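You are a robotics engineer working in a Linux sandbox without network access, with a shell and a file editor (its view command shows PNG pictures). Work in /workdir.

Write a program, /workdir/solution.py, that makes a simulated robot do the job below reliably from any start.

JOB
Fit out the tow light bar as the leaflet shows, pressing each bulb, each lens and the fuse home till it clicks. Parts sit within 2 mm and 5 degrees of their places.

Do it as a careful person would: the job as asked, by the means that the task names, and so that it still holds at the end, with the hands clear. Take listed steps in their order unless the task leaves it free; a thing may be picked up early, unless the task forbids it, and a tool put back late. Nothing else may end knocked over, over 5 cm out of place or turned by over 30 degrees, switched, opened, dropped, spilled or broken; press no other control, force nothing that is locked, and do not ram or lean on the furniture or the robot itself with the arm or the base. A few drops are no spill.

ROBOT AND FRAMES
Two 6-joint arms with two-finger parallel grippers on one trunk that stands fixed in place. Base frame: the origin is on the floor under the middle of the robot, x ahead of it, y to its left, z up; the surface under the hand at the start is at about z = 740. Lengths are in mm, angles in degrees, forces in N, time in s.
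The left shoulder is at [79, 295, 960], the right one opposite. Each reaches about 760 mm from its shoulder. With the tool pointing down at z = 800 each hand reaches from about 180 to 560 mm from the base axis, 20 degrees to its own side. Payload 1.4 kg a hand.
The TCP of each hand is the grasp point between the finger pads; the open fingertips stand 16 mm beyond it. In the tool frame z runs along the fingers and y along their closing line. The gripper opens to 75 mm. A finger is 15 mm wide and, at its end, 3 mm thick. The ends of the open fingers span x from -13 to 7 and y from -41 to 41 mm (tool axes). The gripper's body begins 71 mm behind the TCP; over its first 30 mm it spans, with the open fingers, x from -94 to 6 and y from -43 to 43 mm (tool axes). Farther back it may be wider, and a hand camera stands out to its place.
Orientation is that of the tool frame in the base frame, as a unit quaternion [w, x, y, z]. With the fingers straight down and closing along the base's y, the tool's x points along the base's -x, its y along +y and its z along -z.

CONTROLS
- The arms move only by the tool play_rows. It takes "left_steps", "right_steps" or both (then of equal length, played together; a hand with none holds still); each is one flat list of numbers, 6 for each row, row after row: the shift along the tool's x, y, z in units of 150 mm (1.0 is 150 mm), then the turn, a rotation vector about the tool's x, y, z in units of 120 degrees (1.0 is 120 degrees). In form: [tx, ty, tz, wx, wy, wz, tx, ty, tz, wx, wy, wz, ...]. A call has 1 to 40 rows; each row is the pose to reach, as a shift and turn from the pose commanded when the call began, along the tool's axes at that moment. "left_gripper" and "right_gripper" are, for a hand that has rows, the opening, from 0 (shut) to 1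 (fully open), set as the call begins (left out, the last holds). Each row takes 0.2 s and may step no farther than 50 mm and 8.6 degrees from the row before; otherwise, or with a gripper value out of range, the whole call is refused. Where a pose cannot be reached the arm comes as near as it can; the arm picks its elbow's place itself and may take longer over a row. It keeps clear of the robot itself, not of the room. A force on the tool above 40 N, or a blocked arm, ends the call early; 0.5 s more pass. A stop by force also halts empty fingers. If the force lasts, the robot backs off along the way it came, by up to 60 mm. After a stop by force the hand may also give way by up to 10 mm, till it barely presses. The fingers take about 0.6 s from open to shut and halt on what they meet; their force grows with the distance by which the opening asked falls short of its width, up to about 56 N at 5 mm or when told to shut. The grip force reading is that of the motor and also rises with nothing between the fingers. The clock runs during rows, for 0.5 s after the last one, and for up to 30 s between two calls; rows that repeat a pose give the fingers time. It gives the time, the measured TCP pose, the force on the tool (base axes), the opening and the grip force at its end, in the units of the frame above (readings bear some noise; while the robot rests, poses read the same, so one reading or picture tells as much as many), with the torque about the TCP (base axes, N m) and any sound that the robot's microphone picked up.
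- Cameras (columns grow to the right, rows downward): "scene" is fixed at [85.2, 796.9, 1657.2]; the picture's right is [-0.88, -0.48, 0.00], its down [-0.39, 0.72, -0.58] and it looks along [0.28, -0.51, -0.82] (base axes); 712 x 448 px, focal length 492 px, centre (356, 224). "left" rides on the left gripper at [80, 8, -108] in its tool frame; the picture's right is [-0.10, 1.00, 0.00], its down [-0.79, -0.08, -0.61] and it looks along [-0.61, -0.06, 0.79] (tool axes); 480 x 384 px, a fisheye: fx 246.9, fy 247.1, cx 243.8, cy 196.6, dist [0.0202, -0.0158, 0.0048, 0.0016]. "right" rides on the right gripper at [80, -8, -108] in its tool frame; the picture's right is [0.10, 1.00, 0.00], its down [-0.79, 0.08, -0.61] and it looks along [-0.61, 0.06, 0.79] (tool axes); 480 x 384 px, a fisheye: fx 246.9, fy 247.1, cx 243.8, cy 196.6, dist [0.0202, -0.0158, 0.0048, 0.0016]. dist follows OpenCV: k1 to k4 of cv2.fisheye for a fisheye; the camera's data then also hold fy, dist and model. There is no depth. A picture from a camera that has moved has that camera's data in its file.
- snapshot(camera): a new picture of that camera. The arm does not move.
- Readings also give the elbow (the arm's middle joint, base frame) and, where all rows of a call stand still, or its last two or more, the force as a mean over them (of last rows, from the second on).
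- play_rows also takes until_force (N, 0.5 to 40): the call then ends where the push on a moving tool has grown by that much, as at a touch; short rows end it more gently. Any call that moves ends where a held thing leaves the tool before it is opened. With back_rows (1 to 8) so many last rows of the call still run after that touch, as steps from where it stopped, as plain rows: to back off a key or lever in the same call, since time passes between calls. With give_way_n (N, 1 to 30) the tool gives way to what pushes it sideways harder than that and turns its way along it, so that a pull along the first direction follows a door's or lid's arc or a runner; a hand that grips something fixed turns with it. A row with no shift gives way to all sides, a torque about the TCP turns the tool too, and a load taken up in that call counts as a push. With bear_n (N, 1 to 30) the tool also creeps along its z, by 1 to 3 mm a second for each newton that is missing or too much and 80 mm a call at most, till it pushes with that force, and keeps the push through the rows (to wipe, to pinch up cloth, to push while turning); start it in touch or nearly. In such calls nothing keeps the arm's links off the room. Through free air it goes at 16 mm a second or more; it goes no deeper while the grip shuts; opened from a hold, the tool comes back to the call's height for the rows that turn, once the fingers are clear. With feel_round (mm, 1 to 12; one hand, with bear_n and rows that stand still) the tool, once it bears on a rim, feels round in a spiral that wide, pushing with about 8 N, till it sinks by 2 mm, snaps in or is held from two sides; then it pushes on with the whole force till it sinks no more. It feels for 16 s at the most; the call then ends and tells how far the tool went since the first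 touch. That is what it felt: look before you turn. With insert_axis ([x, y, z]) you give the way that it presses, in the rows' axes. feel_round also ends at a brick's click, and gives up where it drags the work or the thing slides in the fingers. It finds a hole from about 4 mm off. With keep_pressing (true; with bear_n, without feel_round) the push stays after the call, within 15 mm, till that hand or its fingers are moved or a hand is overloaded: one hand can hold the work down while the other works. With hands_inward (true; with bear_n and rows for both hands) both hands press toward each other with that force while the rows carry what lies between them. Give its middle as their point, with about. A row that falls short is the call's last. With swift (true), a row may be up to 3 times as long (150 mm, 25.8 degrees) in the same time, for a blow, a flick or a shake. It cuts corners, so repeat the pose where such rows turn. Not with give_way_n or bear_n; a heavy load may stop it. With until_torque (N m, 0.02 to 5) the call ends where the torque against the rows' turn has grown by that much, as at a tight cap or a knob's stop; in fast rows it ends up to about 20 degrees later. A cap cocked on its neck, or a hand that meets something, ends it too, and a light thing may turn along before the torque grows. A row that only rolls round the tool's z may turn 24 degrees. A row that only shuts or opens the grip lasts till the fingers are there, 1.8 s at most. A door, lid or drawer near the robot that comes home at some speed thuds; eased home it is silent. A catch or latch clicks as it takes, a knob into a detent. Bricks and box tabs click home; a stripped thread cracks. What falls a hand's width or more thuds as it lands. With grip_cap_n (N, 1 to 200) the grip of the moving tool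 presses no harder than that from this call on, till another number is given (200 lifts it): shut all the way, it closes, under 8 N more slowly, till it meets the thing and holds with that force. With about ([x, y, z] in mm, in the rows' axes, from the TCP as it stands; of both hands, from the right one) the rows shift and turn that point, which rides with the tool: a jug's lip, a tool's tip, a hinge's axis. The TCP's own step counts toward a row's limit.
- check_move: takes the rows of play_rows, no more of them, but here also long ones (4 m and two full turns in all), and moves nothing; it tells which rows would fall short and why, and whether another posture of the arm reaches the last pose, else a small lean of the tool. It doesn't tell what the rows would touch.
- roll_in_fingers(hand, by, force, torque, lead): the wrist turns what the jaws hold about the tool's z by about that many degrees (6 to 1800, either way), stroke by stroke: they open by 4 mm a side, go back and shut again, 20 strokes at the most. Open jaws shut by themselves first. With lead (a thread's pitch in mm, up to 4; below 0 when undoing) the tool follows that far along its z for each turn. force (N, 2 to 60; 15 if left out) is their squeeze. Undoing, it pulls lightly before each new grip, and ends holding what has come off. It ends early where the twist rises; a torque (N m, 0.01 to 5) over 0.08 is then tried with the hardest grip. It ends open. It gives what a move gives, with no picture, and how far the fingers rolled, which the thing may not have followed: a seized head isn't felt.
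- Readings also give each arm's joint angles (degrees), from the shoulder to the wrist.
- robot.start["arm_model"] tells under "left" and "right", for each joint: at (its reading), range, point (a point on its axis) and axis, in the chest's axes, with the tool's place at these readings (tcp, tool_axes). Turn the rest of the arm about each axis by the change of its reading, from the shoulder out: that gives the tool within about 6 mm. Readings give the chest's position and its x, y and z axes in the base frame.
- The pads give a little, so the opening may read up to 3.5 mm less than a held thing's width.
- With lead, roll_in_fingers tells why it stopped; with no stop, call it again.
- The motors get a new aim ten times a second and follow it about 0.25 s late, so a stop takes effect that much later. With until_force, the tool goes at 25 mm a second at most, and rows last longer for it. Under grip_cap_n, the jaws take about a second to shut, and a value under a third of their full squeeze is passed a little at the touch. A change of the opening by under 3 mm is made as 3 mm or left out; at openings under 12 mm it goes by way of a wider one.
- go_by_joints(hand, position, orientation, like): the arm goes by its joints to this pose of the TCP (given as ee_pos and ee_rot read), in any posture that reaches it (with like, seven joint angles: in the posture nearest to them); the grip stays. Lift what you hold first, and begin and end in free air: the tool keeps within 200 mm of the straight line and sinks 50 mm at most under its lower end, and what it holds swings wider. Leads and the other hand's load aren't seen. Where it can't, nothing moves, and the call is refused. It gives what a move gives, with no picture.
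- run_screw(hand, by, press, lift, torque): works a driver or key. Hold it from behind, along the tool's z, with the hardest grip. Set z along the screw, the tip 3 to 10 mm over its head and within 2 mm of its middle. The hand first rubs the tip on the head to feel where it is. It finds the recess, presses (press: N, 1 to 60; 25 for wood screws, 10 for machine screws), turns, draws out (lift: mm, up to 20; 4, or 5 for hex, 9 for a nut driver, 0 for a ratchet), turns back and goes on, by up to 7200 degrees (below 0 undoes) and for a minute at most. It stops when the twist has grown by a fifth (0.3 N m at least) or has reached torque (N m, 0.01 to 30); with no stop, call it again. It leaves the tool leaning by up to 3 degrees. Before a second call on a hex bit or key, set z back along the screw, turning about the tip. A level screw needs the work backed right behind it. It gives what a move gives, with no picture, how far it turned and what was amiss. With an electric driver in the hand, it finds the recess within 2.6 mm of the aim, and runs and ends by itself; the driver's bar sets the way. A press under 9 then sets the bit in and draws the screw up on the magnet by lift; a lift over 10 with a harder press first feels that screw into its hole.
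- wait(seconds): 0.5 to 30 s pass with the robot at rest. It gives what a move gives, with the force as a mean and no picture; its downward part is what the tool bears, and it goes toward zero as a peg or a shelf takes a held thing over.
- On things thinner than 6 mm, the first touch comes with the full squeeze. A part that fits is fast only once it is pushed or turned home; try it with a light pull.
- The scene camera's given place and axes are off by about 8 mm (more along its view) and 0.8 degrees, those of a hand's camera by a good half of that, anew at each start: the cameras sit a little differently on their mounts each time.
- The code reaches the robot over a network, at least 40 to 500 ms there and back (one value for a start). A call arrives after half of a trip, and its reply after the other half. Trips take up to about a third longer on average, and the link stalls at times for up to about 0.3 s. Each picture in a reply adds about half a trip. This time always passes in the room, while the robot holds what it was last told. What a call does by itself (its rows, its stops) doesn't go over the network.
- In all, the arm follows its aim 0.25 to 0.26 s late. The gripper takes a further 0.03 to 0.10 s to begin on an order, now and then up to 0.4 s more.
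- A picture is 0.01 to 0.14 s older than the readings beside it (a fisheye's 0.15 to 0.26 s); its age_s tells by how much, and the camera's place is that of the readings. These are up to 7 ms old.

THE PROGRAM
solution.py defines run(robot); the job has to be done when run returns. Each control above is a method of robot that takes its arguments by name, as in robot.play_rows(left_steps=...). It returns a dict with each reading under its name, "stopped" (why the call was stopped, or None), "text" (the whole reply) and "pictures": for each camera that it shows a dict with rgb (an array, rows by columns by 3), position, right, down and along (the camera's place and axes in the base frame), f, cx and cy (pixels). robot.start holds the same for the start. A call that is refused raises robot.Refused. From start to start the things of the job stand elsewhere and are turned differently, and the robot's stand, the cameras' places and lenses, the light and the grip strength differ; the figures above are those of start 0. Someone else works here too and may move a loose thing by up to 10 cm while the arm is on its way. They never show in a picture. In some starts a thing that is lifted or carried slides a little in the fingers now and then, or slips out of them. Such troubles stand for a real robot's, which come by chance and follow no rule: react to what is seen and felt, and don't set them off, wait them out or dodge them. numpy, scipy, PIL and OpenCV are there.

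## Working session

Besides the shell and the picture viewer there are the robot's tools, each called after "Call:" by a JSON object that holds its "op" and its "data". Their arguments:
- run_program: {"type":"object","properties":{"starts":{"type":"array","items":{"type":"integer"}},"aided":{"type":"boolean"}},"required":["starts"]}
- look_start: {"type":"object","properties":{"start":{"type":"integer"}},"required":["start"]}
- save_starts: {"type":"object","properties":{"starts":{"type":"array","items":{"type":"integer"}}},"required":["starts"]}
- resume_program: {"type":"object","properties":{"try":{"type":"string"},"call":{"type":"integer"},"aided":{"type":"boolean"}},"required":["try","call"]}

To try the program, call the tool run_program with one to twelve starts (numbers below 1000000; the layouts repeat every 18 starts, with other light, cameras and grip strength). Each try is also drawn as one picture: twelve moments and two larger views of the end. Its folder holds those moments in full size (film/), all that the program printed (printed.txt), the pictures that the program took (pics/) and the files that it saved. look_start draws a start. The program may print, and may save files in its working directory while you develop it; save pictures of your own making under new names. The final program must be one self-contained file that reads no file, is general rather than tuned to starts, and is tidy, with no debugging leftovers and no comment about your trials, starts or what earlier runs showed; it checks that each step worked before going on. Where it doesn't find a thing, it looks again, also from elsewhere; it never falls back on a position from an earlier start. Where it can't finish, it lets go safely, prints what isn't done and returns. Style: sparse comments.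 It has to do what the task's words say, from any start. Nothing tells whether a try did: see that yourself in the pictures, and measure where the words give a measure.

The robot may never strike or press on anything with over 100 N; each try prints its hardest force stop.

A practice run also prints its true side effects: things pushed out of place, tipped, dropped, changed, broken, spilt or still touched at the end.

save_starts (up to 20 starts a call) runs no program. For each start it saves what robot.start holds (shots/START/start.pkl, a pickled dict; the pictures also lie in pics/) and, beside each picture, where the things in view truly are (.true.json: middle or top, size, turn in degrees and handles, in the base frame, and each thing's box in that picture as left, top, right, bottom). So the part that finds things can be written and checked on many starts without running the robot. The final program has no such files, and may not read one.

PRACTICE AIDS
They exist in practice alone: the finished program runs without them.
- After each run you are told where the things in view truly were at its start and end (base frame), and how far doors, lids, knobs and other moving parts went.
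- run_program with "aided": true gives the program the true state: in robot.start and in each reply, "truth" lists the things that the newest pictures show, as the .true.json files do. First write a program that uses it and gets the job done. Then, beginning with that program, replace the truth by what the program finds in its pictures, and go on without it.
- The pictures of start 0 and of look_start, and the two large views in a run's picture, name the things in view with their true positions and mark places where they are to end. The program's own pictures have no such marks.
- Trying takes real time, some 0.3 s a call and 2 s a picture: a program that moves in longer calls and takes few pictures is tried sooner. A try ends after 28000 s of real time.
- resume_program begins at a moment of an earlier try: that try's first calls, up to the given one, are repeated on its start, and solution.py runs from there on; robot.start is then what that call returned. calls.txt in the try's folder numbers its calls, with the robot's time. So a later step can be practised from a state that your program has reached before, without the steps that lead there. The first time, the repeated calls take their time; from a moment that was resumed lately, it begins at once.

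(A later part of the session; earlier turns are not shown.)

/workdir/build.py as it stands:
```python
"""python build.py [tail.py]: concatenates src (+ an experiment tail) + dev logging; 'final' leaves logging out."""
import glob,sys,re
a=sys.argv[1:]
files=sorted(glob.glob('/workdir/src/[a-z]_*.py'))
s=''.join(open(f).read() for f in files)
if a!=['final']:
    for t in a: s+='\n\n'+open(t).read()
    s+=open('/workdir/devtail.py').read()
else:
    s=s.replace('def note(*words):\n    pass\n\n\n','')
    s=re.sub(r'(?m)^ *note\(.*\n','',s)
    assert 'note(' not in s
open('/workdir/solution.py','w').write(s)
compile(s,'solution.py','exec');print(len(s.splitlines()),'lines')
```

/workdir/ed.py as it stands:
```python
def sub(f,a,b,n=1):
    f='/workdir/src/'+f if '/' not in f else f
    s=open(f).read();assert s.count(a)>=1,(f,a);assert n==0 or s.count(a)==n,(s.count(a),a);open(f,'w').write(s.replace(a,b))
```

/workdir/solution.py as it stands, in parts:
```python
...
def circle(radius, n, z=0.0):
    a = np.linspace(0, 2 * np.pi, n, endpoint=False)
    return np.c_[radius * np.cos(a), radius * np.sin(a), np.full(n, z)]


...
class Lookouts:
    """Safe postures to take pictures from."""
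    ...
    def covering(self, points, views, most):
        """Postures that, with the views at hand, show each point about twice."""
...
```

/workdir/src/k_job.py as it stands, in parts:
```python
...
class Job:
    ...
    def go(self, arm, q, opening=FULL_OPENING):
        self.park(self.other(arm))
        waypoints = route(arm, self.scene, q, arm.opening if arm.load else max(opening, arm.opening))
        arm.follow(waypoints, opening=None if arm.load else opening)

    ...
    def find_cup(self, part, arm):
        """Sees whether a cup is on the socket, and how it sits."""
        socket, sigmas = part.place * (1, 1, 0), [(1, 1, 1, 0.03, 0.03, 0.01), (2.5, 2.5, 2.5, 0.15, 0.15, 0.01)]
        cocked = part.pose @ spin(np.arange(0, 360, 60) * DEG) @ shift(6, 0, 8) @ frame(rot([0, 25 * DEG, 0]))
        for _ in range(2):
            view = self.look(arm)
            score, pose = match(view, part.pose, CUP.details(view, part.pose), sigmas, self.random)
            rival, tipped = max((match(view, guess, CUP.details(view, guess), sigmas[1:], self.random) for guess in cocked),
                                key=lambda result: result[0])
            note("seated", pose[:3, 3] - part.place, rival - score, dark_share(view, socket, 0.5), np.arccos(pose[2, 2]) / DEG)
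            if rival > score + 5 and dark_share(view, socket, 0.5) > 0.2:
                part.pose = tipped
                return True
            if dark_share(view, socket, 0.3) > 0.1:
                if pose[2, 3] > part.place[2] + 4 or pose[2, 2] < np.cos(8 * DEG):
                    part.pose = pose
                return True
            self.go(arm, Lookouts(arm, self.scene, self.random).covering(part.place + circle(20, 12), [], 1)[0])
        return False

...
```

```bash
cd /workdir && python - <<'E'
from ed import sub
sub('k_job.py','''            self.go(arm, Lookouts(arm, self.scene, self.random).covering(part.place + circle(20, 12), [], 1)[0])
''','''            for q in Lookouts(arm, self.scene, self.random).covering(part.place + circle(20, 12), [], 1):
                self.go(arm, q)
''')
E
python build.py final && awk 'length>125{print FILENAME": "FNR": "length}' solution.py; cat > lint.py <<'E'
import ast,re,collections
s=open('solution.py').read();t=ast.parse(s);words=collections.Counter(re.findall(r'[A-Za-z_]\w*',s))
for n in ast.walk(t):
    if isinstance(n,(ast.FunctionDef,ast.ClassDef)) and words[n.name]<2: print('unused def',n.name)
    if isinstance(n,ast.Name) and isinstance(n.ctx,ast.Store) and words[n.id]<2: print('unused name',n.id,n.lineno)
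    if isinstance(n,ast.FunctionDef):
        loads={m.id for m in ast.walk(n) if isinstance(m,ast.Name) and isinstance(m.ctx,ast.Load)}
        for m in ast.walk(n):
            if isinstance(m,ast.Name) and isinstance(m.ctx,ast.Store) and m.id not in loads and m.id!='_': print('unused local',n.name,m.id)
        for a in n.args.args:
            if a.arg not in loads and a.arg not in('self','_'): print('unused arg',n.name,a.arg)
print(re.findall(r'truth|open\(|pickle|start \d',s))
E
python lint.py; grep -n "#" solution.py | grep -v "# ---" | cut -c1-150
```

```text
1860 lines
unused def run
[]
212:# An edge sample is a row: its point, the direction across it, and the mix of
213:# red, green and blue that rises in that direction.
398:# Sections of a finger in tool axes: z, x of the back edge, inner and outer face beyond the half opening.
402:SIGHT = frame(rot([0, -35 * DEG, 0]))   # its z runs from the camera to the fingertips
468:    # Twist of the base, joint offsets, sag per N m, twist of the camera's mount about the TCP.
574:    along: float            # the middle of the pinch on the part's axis
577:    breadth: float = 0.0    # how much a skew widens it
579:    shorts: tuple = (0,)    # how far short of the middle the fingers may stay
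588:    pieces: list            # convex point sets, the colour mix that rises outward, the heights that show
590:    tint: tuple             # the mix of log colours that tells it from the wood
591:    blob: tuple             # least and most radius of that colour from above
592:    pinches: list           # the first is the one square to its axis
593:    foot: float             # how far its lower end is under the origin
594:    rest: float             # height of the origin on the table
595:    pad: tuple              # where the pinch sits between the fingers
597:    lean: float = 20 * DEG  # the tool's best angle to its axis
600:    skew: float = 0.01      # how freely it turns between the pads, other than round their line
601:    wobble: float = 0.01    # how far it may tilt as it rests
603:    righted: "Kind" = None  # if it has fallen over, what a quarter turn makes of it
635:        if self.sideways:   # the picture of a slim part tells little of its depth and pitch
720:    clarity: float = 0.0    # how well the latest views showed its pose
859:        self.kinds = list(KINDS)    # those looked for
973:        self.adrift = False     # after a stop, the aim is only roughly known till the hand is in free air
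975:        self.load = None        # the part in the fingers, posed in the tool's frame
1175:RISES = 0, 10, 25, 45, HOVER    # heights at which the way down is checked
1189:    touch: float = 4.0      # the push that tells it from a miss
1190:    drop: float = 3.0       # from how far above its home the part is let go
1191:    drag: float = 0.0       # the force which shows that its contacts have taken the part
1217:    grip: np.ndarray = None     # the tool in the part's frame
1228:LEANS = np.arange(-60, 57, 4) * DEG     # from a kind's best
1419:        self.place = np.zeros(3)    # where the part being handled was last known to be
1420:        self.clicks = 0             # those heard before it came to the bar
1422:    # Getting about
1451:    # Finding things
1535:    # Taking and putting down
1629:    # Fitting
1768:    # The work
```

```bash
cd /workdir && cp solution.py bak/final_b.py && cp -r src bak/src11
```

```text
(no output)
```

Call:
{"op": "run_program", "data": {"starts": [302,303,304,305,306,307,308,309,310,311,312,313]}}

```text
start 302: the program ran to its end; ended at 1306 s after 762 calls; force stops 0; side effects: none; picture: runs/034_start302/film.png
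truly, at the start (base frame, mm): reflector cup middle [657.0, 323.0, 748.0], turned 119.0 degrees; reflector cup middle [325.0, 380.0, 748.0], turned -70.0 degrees; reflector cup middle [474.0, -269.0, 748.0], turned 21.0 degrees; reflector cup middle [479.0, 230.0, 748.0], turned -150.0 degrees; reflector cup middle [278.0, -273.0, 748.0], turned -92.0 degrees; push-in bulb middle [383.0, -279.0, 751.0], turned -124.0 degrees; amber beehive lens middle [495.0, -411.0, 768.0], turned 41.0 degrees; push-in bulb middle [336.0, 134.0, 751.0], turned -177.0 degrees; red beehive lens middle [572.0, 265.0, 768.0], turned -47.0 degrees; push-in bulb middle [336.0, -57.0, 751.0], turned 89.0 degrees; white beehive lens middle [515.0, -530.0, 768.0], turned 83.0 degrees; push-in bulb middle [492.0, 55.0, 751.0], turned -142.0 degrees; red beehive lens middle [304.0, -152.0, 768.0], turned 42.0 degrees; push-in bulb middle [393.0, -158.0, 751.0], turned -109.0 degrees; amber beehive lens middle [415.0, 337.0, 768.0], turned 60.0 degrees; green fuse middle [635.0, -89.0, 744.0], turned 156.0 degrees
truly, at the end (base frame, mm): amber beehive lens middle [560.0, -185.0, 809.0], turned 69.0 degrees; red beehive lens middle [560.0, 70.0, 809.0], turned -76.0 degrees; white beehive lens middle [560.0, -15.0, 809.0], turned 140.0 degrees; red beehive lens middle [560.0, -100.0, 809.0], turned 12.0 degrees; amber beehive lens middle [560.0, 155.0, 809.0], turned 25.0 degrees; green fuse middle [560.0, -260.0, 797.0], turned 90.0 degrees
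All parts are fitted.

start 303: the program ran to its end; ended at 1507 s after 871 calls; force stops 0; side effects: none; picture: runs/034_start303/film.png
truly, at the start (base frame, mm): reflector cup middle [471.0, 193.0, 748.0], turned -3.0 degrees; reflector cup middle [234.0, 72.0, 748.0], turned -160.0 degrees; reflector cup middle [295.0, -305.0, 748.0], turned -64.0 degrees; reflector cup middle [663.0, 189.0, 748.0], turned 18.0 degrees; reflector cup middle [574.0, -243.0, 748.0], turned 99.0 degrees; push-in bulb middle [433.0, 46.0, 751.0], turned -25.0 degrees; amber beehive lens middle [256.0, -533.0, 768.0], turned 158.0 degrees; push-in bulb middle [441.0, -182.0, 751.0], turned 90.0 degrees; red beehive lens middle [291.0, -129.0, 768.0], turned -31.0 degrees; push-in bulb middle [574.0, 12.0, 751.0], turned 135.0 degrees; white beehive lens middle [660.0, -453.0, 768.0], turned -115.0 degrees; push-in bulb middle [411.0, -303.0, 751.0], turned -87.0 degrees; red beehive lens middle [396.0, -509.0, 768.0], turned 165.0 degrees; push-in bulb middle [392.0, 165.0, 751.0], turned -108.0 degrees; amber beehive lens middle [341.0, 320.0, 768.0], turned 93.0 degrees; green fuse middle [328.0, -14.0, 744.0], turned 91.0 degrees
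truly, at the end (base frame, mm): reflector cup middle [511.0, -235.0, 788.0], turned 115.0 degrees; push-in bulb middle [510.0, -235.0, 806.0], turned -157.0 degrees; amber beehive lens middle [510.0, -235.0, 809.0], turned -159.0 degrees; red beehive lens middle [510.0, 20.0, 809.0], turned -8.0 degrees; white beehive lens middle [510.0, -65.0, 809.0], turned -70.0 degrees; red beehive lens middle [510.0, -150.0, 809.0], turned -143.0 degrees; amber beehive lens middle [510.0, 105.0, 809.0], turned 72.0 degrees; green fuse middle [510.0, -310.0, 797.0], turned 90.0 degrees
Setback: the cup is not between the fingers as it should be
All parts are fitted.

start 304: the program ran to its end; ended at 1386 s after 818 calls; force stops 0; side effects: none; picture: runs/034_start304/film.png
truly, at the start (base frame, mm): reflector cup middle [242.0, 43.0, 748.0], turned 47.0 degrees; reflector cup middle [477.0, 69.0, 748.0], turned -15.0 degrees; reflector cup middle [566.0, -625.0, 748.0], turned 172.0 degrees; reflector cup middle [649.0, -111.0, 748.0], turned 173.0 degrees; reflector cup middle [579.0, -714.0, 748.0], turned 118.0 degrees; push-in bulb middle [298.0, -402.0, 751.0], turned -146.0 degrees; amber beehive lens middle [225.0, -562.0, 768.0], turned -85.0 degrees; push-in bulb middle [576.0, -308.0, 751.0], turned 20.0 degrees; red beehive lens middle [584.0, 88.0, 768.0], turned 43.0 degrees; push-in bulb middle [441.0, -145.0, 751.0], turned -62.0 degrees; white beehive lens middle [339.0, -625.0, 768.0], turned 33.0 degrees; push-in bulb middle [480.0, -584.0, 751.0], turned 41.0 degrees; red beehive lens middle [414.0, -508.0, 768.0], turned -1.0 degrees; push-in bulb middle [341.0, -493.0, 751.0], turned 14.0 degrees; amber beehive lens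 middle [206.0, -120.0, 768.0], turned 174.0 degrees; green fuse middle [576.0, -142.0, 744.0], turned 62.0 degrees
truly, at the end (base frame, mm): reflector cup middle [510.0, -350.0, 788.0], turned -43.0 degrees; reflector cup middle [510.0, -95.0, 788.0], turned -30.0 degrees; reflector cup middle [510.0, -435.0, 788.0], turned -172.0 degrees; reflector cup middle [509.0, -265.0, 788.0], turned 128.0 degrees; reflector cup middle [509.0, -180.0, 788.0], turned 164.0 degrees; push-in bulb middle [510.0, -435.0, 806.0], turned 169.0 degrees; amber beehive lens middle [510.0, -95.0, 809.0], turned -11.0 degrees; red beehive lens middle [510.0, -180.0, 809.0], turned 28.0 degrees; push-in bulb middle [510.0, -265.0, 806.0], turned -170.0 degrees; white beehive lens middle [510.0, -265.0, 809.0], turned 92.0 degrees; push-in bulb middle [510.0, -180.0, 806.0], turned -165.0 degrees; red beehive lens middle [510.0, -350.0, 809.0], turned 14.0 degrees; push-in bulb middle [510.0, -95.0, 806.0], turned 178.0 degrees; amber beehive lens middle [510.0, -435.0, 809.0], turned 4.0 degrees; green fuse middle [510.0, -510.0, 797.0], turned 90.0 degrees; bulb block middle [393.0, -287.0, 749.0], turned -90.0 degrees
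Setback: the fuse is not between the fingers as it should be
All parts are fitted.

start 305: the program ran to its end; ended at 1662 s after 789 calls; force stops 0; side effects: none; picture: runs/034_start305/film.png
truly, at the start (base frame, mm): reflector cup middle [554.0, 72.0, 748.0], turned 66.0 degrees; reflector cup middle [477.0, 162.0, 748.0], turned -169.0 degrees; reflector cup middle [505.0, -525.0, 748.0], turned 93.0 degrees; reflector cup middle [468.0, 98.0, 748.0], turned 98.0 degrees; reflector cup middle [424.0, -553.0, 748.0], turned 110.0 degrees; push-in bulb middle [292.0, -62.0, 751.0], turned 16.0 degrees; amber beehive lens middle [534.0, -636.0, 768.0], turned 4.0 degrees; push-in bulb middle [371.0, -49.0, 751.0], turned -177.0 degrees; red beehive lens middle [494.0, 267.0, 768.0], turned 2.0 degrees; push-in bulb middle [486.0, -261.0, 751.0], turned 179.0 degrees; white beehive lens middle [324.0, -230.0, 768.0], turned -48.0 degrees; push-in bulb middle [622.0, -355.0, 751.0], turned 102.0 degrees; red beehive lens middle [283.0, -447.0, 768.0], turned -16.0 degrees; push-in bulb middle [493.0, -109.0, 751.0], turned 91.0 degrees; amber beehive lens middle [352.0, -117.0, 768.0], turned 88.0 degrees; green fuse middle [623.0, -288.0, 744.0], turned -180.0 degrees
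truly, at the end (base frame, mm): reflector cup middle [560.0, -45.0, 788.0], turned 175.0 degrees; reflector cup middle [560.0, -385.0, 788.0], turned 169.0 degrees; reflector cup middle [560.0, -129.0, 788.0], turned 68.0 degrees; push-in bulb middle [560.0, -130.0, 806.0], turned 117.0 degrees; amber beehive lens middle [560.0, -45.0, 809.0], turned 63.0 degrees; red beehive lens middle [560.0, -130.0, 809.0], turned -28.0 degrees; push-in bulb middle [560.0, -385.0, 806.0], turned 173.0 degrees; white beehive lens middle [560.0, -215.0, 809.0], turned -48.0 degrees; push-in bulb middle [560.0, -45.0, 806.0], turned -160.0 degrees; red beehive lens middle [560.0, -300.0, 809.0], turned 44.0 degrees; amber beehive lens middle [560.0, -385.0, 809.0], turned 43.0 degrees; green fuse middle [560.0, -460.0, 797.0], turned 90.0 degrees
All parts are fitted.

start 306: the program ran to its end; ended at 1988 s after 1013 calls; force stops 0; side effects: none; picture: runs/034_start306/film.png
truly, at the start (base frame, mm): reflector cup middle [312.0, 411.0, 748.0], turned 3.0 degrees; reflector cup middle [544.0, 541.0, 748.0], turned 148.0 degrees; reflector cup middle [641.0, -21.0, 748.0], turned -170.0 degrees; reflector cup middle [731.0, 508.0, 748.0], turned 50.0 degrees; reflector cup middle [675.0, -232.0, 748.0], turned 155.0 degrees; push-in bulb middle [497.0, 237.0, 751.0], turned 118.0 degrees; amber beehive lens middle [506.0, -215.0, 768.0], turned -60.0 degrees; push-in bulb middle [491.0, 407.0, 754.0], turned 76.0 degrees; red beehive lens middle [314.0, 627.0, 768.0], turned 15.0 degrees; push-in bulb middle [482.0, 36.0, 751.0], turned 126.0 degrees; white beehive lens middle [608.0, -320.0, 768.0], turned 53.0 degrees; push-in bulb middle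 [259.0, 33.0, 751.0], turned -168.0 degrees; red beehive lens middle [234.0, -112.0, 768.0], turned 120.0 degrees; push-in bulb middle [494.0, 116.0, 751.0], turned 76.0 degrees; amber beehive lens middle [343.0, 235.0, 768.0], turned -100.0 degrees; green fuse middle [349.0, 10.0, 744.0], turned 22.0 degrees
truly, at the end (base frame, mm): amber beehive lens middle [560.0, 15.0, 809.0], turned -44.0 degrees; white beehive lens middle [560.0, 185.0, 809.0], turned 85.0 degrees; red beehive lens middle [560.0, 100.0, 809.0], turned -107.0 degrees; amber beehive lens middle [560.0, 355.0, 809.0], turned -41.0 degrees; green fuse middle [560.0, -60.0, 797.0], turned 90.0 degrees
truly, parts that move: card box lid flap turns from 90 (shut) to 0 (open) degrees: 0 at the start, 0 to 0 on the way, 0 at the end
Setback: cup 1 does not go in
Setback: right arm: held back
All parts are fitted.

start 307: the program ran to its end; ended at 1464 s after 824 calls; force stops 0; side effects: none; picture: runs/034_start307/film.png
truly, at the start (base frame, mm): reflector cup middle [231.0, 609.0, 748.0], turned -102.0 degrees; reflector cup middle [440.0, 565.0, 748.0], turned 28.0 degrees; reflector cup middle [314.0, 64.0, 748.0], turned -89.0 degrees; reflector cup middle [462.0, 664.0, 748.0], turned 46.0 degrees; reflector cup middle [475.0, 18.0, 748.0], turned -54.0 degrees; push-in bulb middle [523.0, 586.0, 751.0], turned -21.0 degrees; amber beehive lens middle [629.0, -106.0, 768.0], turned -108.0 degrees; push-in bulb middle [567.0, 256.0, 751.0], turned -90.0 degrees; red beehive lens middle [324.0, 478.0, 768.0], turned 1.0 degrees; push-in bulb middle [389.0, 88.0, 751.0], turned -158.0 degrees; white beehive lens middle [508.0, -137.0, 768.0], turned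 68.0 degrees; push-in bulb middle [325.0, 204.0, 751.0], turned -174.0 degrees; red beehive lens middle [259.0, 222.0, 768.0], turned -5.0 degrees; push-in bulb middle [322.0, 294.0, 751.0], turned -109.0 degrees; amber beehive lens middle [589.0, 564.0, 768.0], turned 31.0 degrees; green fuse middle [554.0, -18.0, 744.0], turned -27.0 degrees
truly, at the end (base frame, mm): amber beehive lens middle [510.0, 505.0, 809.0], turned -64.0 degrees; red beehive lens middle [510.0, 420.0, 809.0], turned -15.0 degrees; white beehive lens middle [510.0, 335.0, 809.0], turned 113.0 degrees; red beehive lens middle [510.0, 250.0, 809.0], turned 55.0 degrees; amber beehive lens middle [510.0, 165.0, 809.0], turned 0.0 degrees; green fuse middle [510.0, 90.0, 797.0], turned 90.0 degrees; card box left lid wing middle [333.0, -814.0, 741.0], turned to 0.0 degrees (shut 90.0, open 0.0); card box lid flap middle [445.0, -715.0, 741.0], turned to 0.0 degrees (shut 90.0, open 0.0); bulb block middle [393.0, 313.0, 749.0], turned -90.0 degrees; card box lid middle [445.0, -817.0, 741.0], turned to 0.0 degrees (shut 90.0, open 0.0); card box left back ear middle [323.0, -925.0, 741.0], turned to 0.0 degrees (shut 90.0, open 0.0)
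truly, parts that move: card box left lid wing turns from 90 (shut) to 0 (open) degrees: 0 at the start, 0 to 0 on the way, 0 at the end; card box lid flap turns from 90 (shut) to 0 (open) degrees: 0 at the start, 0 to 0 on the way, 0 at the end; card box lid turns from 90 (shut) to 0 (open) degrees: 0 at the start, 0 to 0 on the way, 0 at the end; card box left back ear turns from 90 (shut) to 0 (open) degrees: 0 at the start, 0 to 0 on the way, 0 at the end
All parts are fitted.

start 308: the program ran to its end; ended at 1423 s after 742 calls; force stops 0; side effects: none; picture: runs/034_start308/film.png
truly, at the start (base frame, mm): reflector cup middle [302.0, 140.0, 748.0], turned 113.0 degrees; reflector cup middle [323.0, 393.0, 748.0], turned 40.0 degrees; reflector cup middle [285.0, -217.0, 748.0], turned -139.0 degrees; reflector cup middle [632.0, 475.0, 748.0], turned -122.0 degrees; reflector cup middle [380.0, -300.0, 748.0], turned 81.0 degrees; push-in bulb middle [400.0, 16.0, 751.0], turned -119.0 degrees; amber beehive lens middle [482.0, -462.0, 768.0], turned -180.0 degrees; push-in bulb middle [343.0, 6.0, 751.0], turned 122.0 degrees; red beehive lens middle [606.0, 338.0, 768.0], turned -179.0 degrees; push-in bulb middle [299.0, -128.0, 751.0], turned -115.0 degrees; white beehive lens middle [385.0, -211.0, 768.0], turned -81.0 degrees; push-in bulb middle [289.0, -365.0, 751.0], turned -135.0 degrees; red beehive lens middle [636.0, -304.0, 768.0], turned -59.0 degrees; push-in bulb middle [567.0, -5.0, 751.0], turned -26.0 degrees; amber beehive lens middle [274.0, 217.0, 768.0], turned -7.0 degrees; green fuse middle [594.0, -128.0, 744.0], turned 129.0 degrees
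truly, at the end (base frame, mm): amber beehive lens middle [510.0, -135.0, 809.0], turned -135.0 degrees; red beehive lens middle [510.0, 120.0, 809.0], turned 166.0 degrees; white beehive lens middle [510.0, 35.0, 809.0], turned -65.0 degrees; red beehive lens middle [510.0, -50.0, 809.0], turned -30.0 degrees; amber beehive lens middle [510.0, 205.0, 809.0], turned 22.0 degrees; green fuse middle [510.0, -210.0, 797.0], turned 91.0 degrees
All parts are fitted.

start 309: the program ran to its end; ended at 1581 s after 776 calls; force stops 0; side effects: none; picture: runs/034_start309/film.png
truly, at the start (base frame, mm): reflector cup middle [422.0, 424.0, 748.0], turned -14.0 degrees; reflector cup middle [583.0, 368.0, 748.0], turned -35.0 degrees; reflector cup middle [581.0, -160.0, 748.0], turned 175.0 degrees; reflector cup middle [589.0, 199.0, 748.0], turned -44.0 degrees; reflector cup middle [610.0, -367.0, 748.0], turned -135.0 degrees; push-in bulb middle [592.0, 315.0, 751.0], turned 85.0 degrees; amber beehive lens middle [416.0, -314.0, 768.0], turned 61.0 degrees; push-in bulb middle [359.0, 287.0, 751.0], turned 128.0 degrees; red beehive lens middle [200.0, 203.0, 768.0], turned 90.0 degrees; push-in bulb middle [284.0, -14.0, 751.0], turned -179.0 degrees; white beehive lens middle [590.0, -535.0, 768.0], turned 160.0 degrees; push-in bulb middle [346.0, -185.0, 751.0], turned -2.0 degrees; red beehive lens middle [574.0, 32.0, 768.0], turned 65.0 degrees; push-in bulb middle [288.0, -126.0, 751.0], turned -125.0 degrees; amber beehive lens middle [433.0, 246.0, 768.0], turned 137.0 degrees; green fuse middle [357.0, -234.0, 744.0], turned 11.0 degrees
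truly, at the end (base frame, mm): amber beehive lens middle [510.0, -185.0, 809.0], turned 75.0 degrees; red beehive lens middle [510.0, 70.0, 809.0], turned -18.0 degrees; white beehive lens middle [510.0, -15.0, 809.0], turned -140.0 degrees; red beehive lens middle [510.0, -100.0, 809.0], turned -11.0 degrees; amber beehive lens middle [510.0, 155.0, 809.0], turned 122.0 degrees; green fuse middle [510.0, -260.0, 797.0], turned 90.0 degrees
All parts are fitted.

start 310: the program ran to its end; ended at 1848 s after 958 calls; force stops 0; side effects: none; picture: runs/034_start310/film.png
truly, at the start (base frame, mm): reflector cup middle [590.0, 261.0, 748.0], turned 26.0 degrees; reflector cup middle [226.0, 335.0, 748.0], turned -3.0 degrees; reflector cup middle [559.0, -602.0, 748.0], turned -105.0 degrees; reflector cup middle [505.0, 261.0, 748.0], turned 133.0 degrees; reflector cup middle [618.0, -343.0, 748.0], turned 136.0 degrees; push-in bulb middle [357.0, 296.0, 751.0], turned -51.0 degrees; amber beehive lens middle [482.0, -383.0, 768.0], turned -11.0 degrees; push-in bulb middle [427.0, 123.0, 751.0], turned -97.0 degrees; red beehive lens middle [284.0, -149.0, 768.0], turned -130.0 degrees; push-in bulb middle [344.0, 136.0, 751.0], turned 93.0 degrees; white beehive lens middle [282.0, -264.0, 768.0], turned 21.0 degrees; push-in bulb middle [434.0, -131.0, 751.0], turned 93.0 degrees; red beehive lens middle [411.0, -304.0, 768.0], turned -80.0 degrees; push-in bulb middle [444.0, -69.0, 751.0], turned -95.0 degrees; amber beehive lens middle [341.0, 224.0, 768.0], turned 148.0 degrees; green fuse middle [296.0, -363.0, 744.0], turned -29.0 degrees
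truly, at the end (base frame, mm): amber beehive lens middle [510.0, -235.0, 809.0], turned 65.0 degrees; red beehive lens middle [510.0, 20.0, 809.0], turned -103.0 degrees; white beehive lens middle [510.0, -65.0, 809.0], turned 49.0 degrees; red beehive lens middle [510.0, -150.0, 809.0], turned -65.0 degrees; amber beehive lens middle [510.0, 105.0, 809.0], turned 134.0 degrees; green fuse middle [510.0, -310.0, 797.0], turned 90.0 degrees
Setback: the cup is not between the fingers as it should be
Setback: no fuse is in sight and in reach
All parts are fitted.

start 311: the program ran to its end; ended at 2197 s after 1153 calls; force stops 0; side effects: none; picture: runs/034_start311/film.png
truly, at the start (base frame, mm): reflector cup middle [301.0, 120.0, 748.0], turned -136.0 degrees; reflector cup middle [250.0, 298.0, 748.0], turned 86.0 degrees; reflector cup middle [319.0, -305.0, 748.0], turned 146.0 degrees; reflector cup middle [626.0, 257.0, 748.0], turned 90.0 degrees; reflector cup middle [323.0, -214.0, 748.0], turned 75.0 degrees; push-in bulb middle [258.0, 202.0, 751.0], turned 50.0 degrees; amber beehive lens middle [417.0, -480.0, 768.0], turned -15.0 degrees; push-in bulb middle [422.0, 118.0, 751.0], turned -74.0 degrees; red beehive lens middle [306.0, -115.0, 768.0], turned -8.0 degrees; push-in bulb middle [442.0, -332.0, 751.0], turned 121.0 degrees; white beehive lens middle [396.0, -401.0, 768.0], turned -9.0 degrees; push-in bulb middle [563.0, -134.0, 751.0], turned -108.0 degrees; red beehive lens middle [576.0, -431.0, 768.0], turned 80.0 degrees; push-in bulb middle [436.0, 43.0, 751.0], turned 113.0 degrees; amber beehive lens middle [452.0, 352.0, 768.0], turned -156.0 degrees; green fuse middle [586.0, -201.0, 744.0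], turned -1.0 degrees
truly, at the end (base frame, mm): reflector cup middle [510.0, 20.0, 788.0], turned -121.0 degrees; reflector cup middle [510.0, -235.0, 788.0], turned 10.0 degrees; reflector cup middle [510.0, -150.0, 788.0], turned 161.0 degrees; reflector cup middle [510.0, 105.0, 788.0], turned 60.0 degrees; reflector cup middle [510.0, -65.0, 788.0], turned 90.0 degrees; push-in bulb middle [510.0, 20.0, 806.0], turned 160.0 degrees; amber beehive lens middle [417.0, -480.0, 768.0], turned -15.0 degrees; push-in bulb middle [512.0, -233.0, 806.0], turned 171.0 degrees; red beehive lens middle [306.0, -115.0, 768.0], turned -8.0 degrees; push-in bulb middle [510.0, -150.0, 806.0], turned 164.0 degrees; white beehive lens middle [396.0, -401.0, 768.0], turned -9.0 degrees; push-in bulb middle [510.0, 105.0, 806.0], turned -132.0 degrees; red beehive lens middle [576.0, -431.0, 768.0], turned 80.0 degrees; push-in bulb middle [510.0, -65.0, 806.0], turned 161.0 degrees; amber beehive lens middle [452.0, 352.0, 768.0], turned -156.0 degrees; green fuse middle [586.0, -201.0, 744.0], turned -1.0 degrees
Setback: bulb 1 is not home
Setback: no bulb is in sight and in reach
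Setback: no bulb is in sight and in reach
Setback: no bulb is in sight and in reach
Setback: no bulb is in sight and in reach
Setback: no bulb is in sight and in reach
Setback: no bulb is in sight and in reach
Setback: no bulb is in sight and in reach
Setback: no bulb is in sight and in reach
Setback: no bulb is in sight and in reach
Setback: no bulb is in sight and in reach
Setback: no bulb is in sight and in reach
Setback: no bulb is in sight and in reach
Stopped: no bulb could be fitted
Not fitted: bulb 1, white lens 3, red lens 2, red lens 4, amber lens 1, amber lens 5, fuse

start 312: the program ran to its end; ended at 1621 s after 864 calls; force stops 0; side effects: none; picture: runs/034_start312/film.png
truly, at the start (base frame, mm): reflector cup middle [314.0, 269.0, 748.0], turned -140.0 degrees; reflector cup middle [602.0, 434.0, 748.0], turned 167.0 degrees; reflector cup middle [563.0, -367.0, 748.0], turned -9.0 degrees; reflector cup middle [464.0, 410.0, 748.0], turned 28.0 degrees; reflector cup middle [626.0, -280.0, 748.0], turned -21.0 degrees; push-in bulb middle [307.0, 50.0, 751.0], turned 121.0 degrees; amber beehive lens middle [342.0, -186.0, 768.0], turned 171.0 degrees; push-in bulb middle [353.0, 84.0, 751.0], turned 178.0 degrees; red beehive lens middle [523.0, 259.0, 768.0], turned 21.0 degrees; push-in bulb middle [313.0, -31.0, 751.0], turned 47.0 degrees; white beehive lens middle [299.0, -272.0, 768.0], turned 162.0 degrees; push-in bulb middle [302.0, 203.0, 751.0], turned 117.0 degrees; red beehive lens middle [657.0, -456.0, 768.0], turned -63.0 degrees; push-in bulb middle [629.0, -1.0, 751.0], turned 33.0 degrees; amber beehive lens middle [614.0, 246.0, 768.0], turned -67.0 degrees; green fuse middle [367.0, -90.0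, 744.0], turned 140.0 degrees
truly, at the end (base frame, mm): reflector cup middle [560.0, -185.0, 788.0], turned 23.0 degrees; amber beehive lens middle [560.0, 155.0, 809.0], turned -129.0 degrees; red beehive lens middle [560.0, 70.0, 809.0], turned 34.0 degrees; white beehive lens middle [560.0, -15.0, 809.0], turned 146.0 degrees; red beehive lens middle [560.0, -100.0, 809.0], turned -32.0 degrees; amber beehive lens middle [560.0, -185.0, 809.0], turned -176.0 degrees; green fuse middle [560.0, -260.0, 797.0], turned 90.0 degrees
Setback: the fingers do not get round the part
Setback: the fingers do not get round the part
All parts are fitted.

start 313: the program ran to its end; ended at 1515 s after 841 calls; force stops 0; side effects: none; picture: runs/034_start313/film.png
truly, at the start (base frame, mm): reflector cup middle [588.0, 252.0, 748.0], turned -57.0 degrees; reflector cup middle [335.0, 139.0, 748.0], turned 87.0 degrees; reflector cup middle [273.0, -473.0, 748.0], turned -152.0 degrees; reflector cup middle [292.0, 320.0, 748.0], turned -57.0 degrees; reflector cup middle [444.0, -447.0, 748.0], turned 87.0 degrees; push-in bulb middle [354.0, -75.0, 751.0], turned 104.0 degrees; amber beehive lens middle [243.0, -346.0, 768.0], turned 68.0 degrees; push-in bulb middle [250.0, 26.0, 751.0], turned -59.0 degrees; red beehive lens middle [578.0, 40.0, 768.0], turned 125.0 degrees; push-in bulb middle [267.0, -129.0, 751.0], turned -148.0 degrees; white beehive lens middle [351.0, -407.0, 768.0], turned 96.0 degrees; push-in bulb middle [259.0, -69.0, 751.0], turned -52.0 degrees; red beehive lens middle [606.0, -413.0, 768.0], turned -37.0 degrees; push-in bulb middle [407.0, -249.0, 751.0], turned 120.0 degrees; amber beehive lens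 middle [415.0, 203.0, 768.0], turned 152.0 degrees; green fuse middle [314.0, 25.0, 744.0], turned -13.0 degrees
truly, at the end (base frame, mm): amber beehive lens middle [510.0, -185.0, 809.0], turned 156.0 degrees; red beehive lens middle [510.0, 70.0, 809.0], turned 113.0 degrees; white beehive lens middle [510.0, -15.0, 809.0], turned 138.0 degrees; red beehive lens middle [510.0, -100.0, 809.0], turned 8.0 degrees; amber beehive lens middle [510.0, 155.0, 809.0], turned 153.0 degrees; green fuse middle [510.0, -260.0, 797.0], turned 90.0 degrees
Setback: the red lens is no longer there
All parts are fitted.
```

```bash
cd /workdir; ls runs/034_start311 runs/034_start311/film; wc -l runs/034_start311/calls.txt; ls runs/034_start311/pics | wc -l
```

```text
runs/034_start311:
calls.txt
film
film.png
pics
printed.txt
solution.py

runs/034_start311/film:
00_0s.png
01_63s.png
02_108s.png
03_201s.png
04_344s.png
05_544s.png
06_757s.png
07_1035s.png
08_1277s.png
09_1590s.png
10_1864s.png
11_2197s.png
1153 runs/034_start311/calls.txt
640
```

View /workdir/runs/034_start306/film.png

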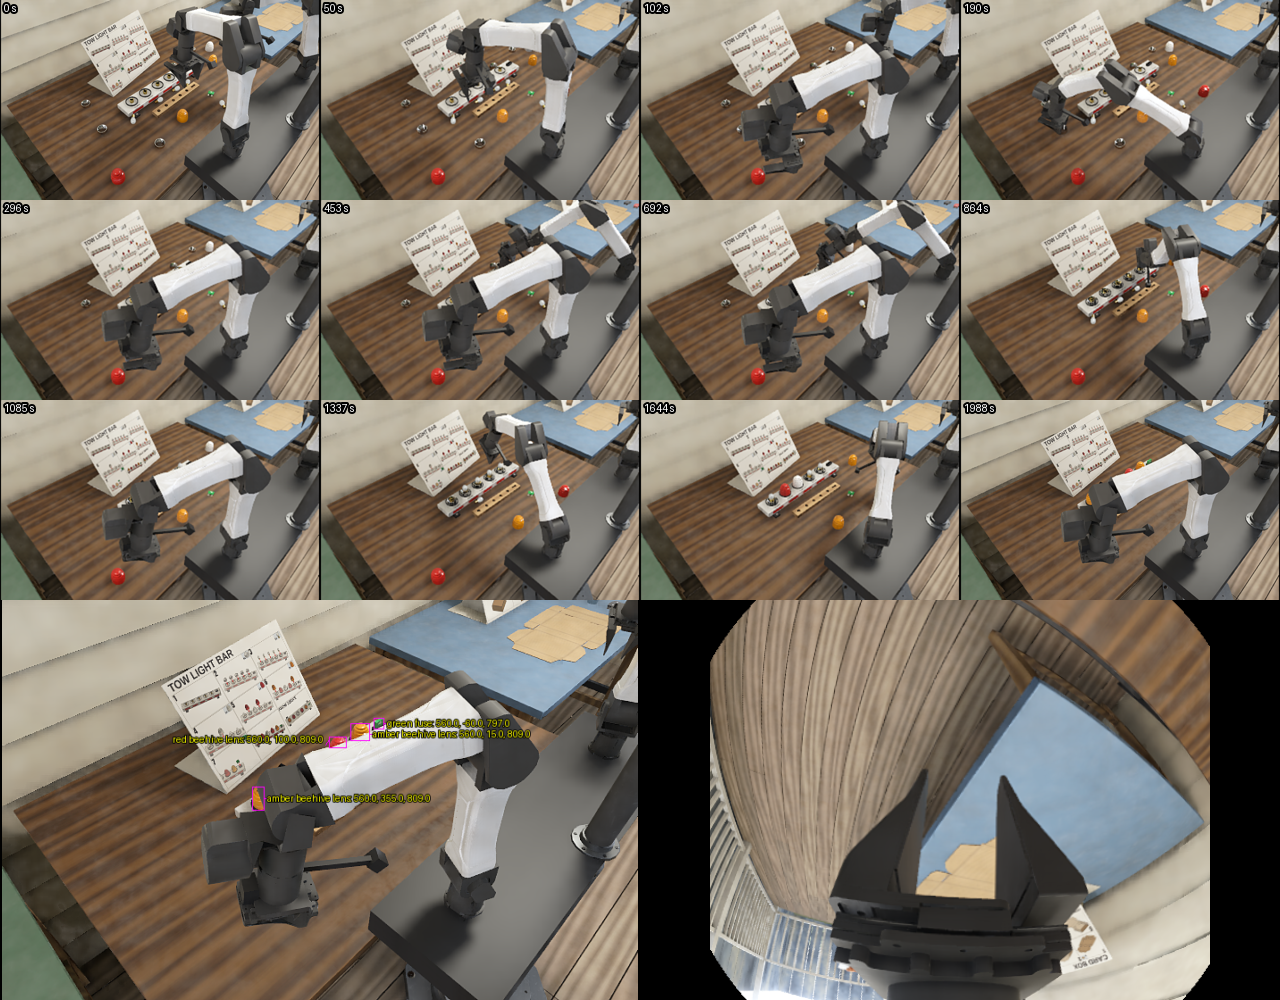

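```bash
cd /workdir && wc -l src/*.py solution.py && cmp solution.py bak/final_b.py && echo same
```

```text
   147 src/a_geo.py
   166 src/b_view.py
    78 src/c_bar.py
    54 src/d_hand.py
    90 src/e_model.py
   207 src/f_parts.py
   202 src/g_scene.py
   162 src/h_arm.py
    63 src/i_survey.py
   230 src/j_plan.py
   481 src/k_job.py
  1860 solution.py
  3740 total
same
```

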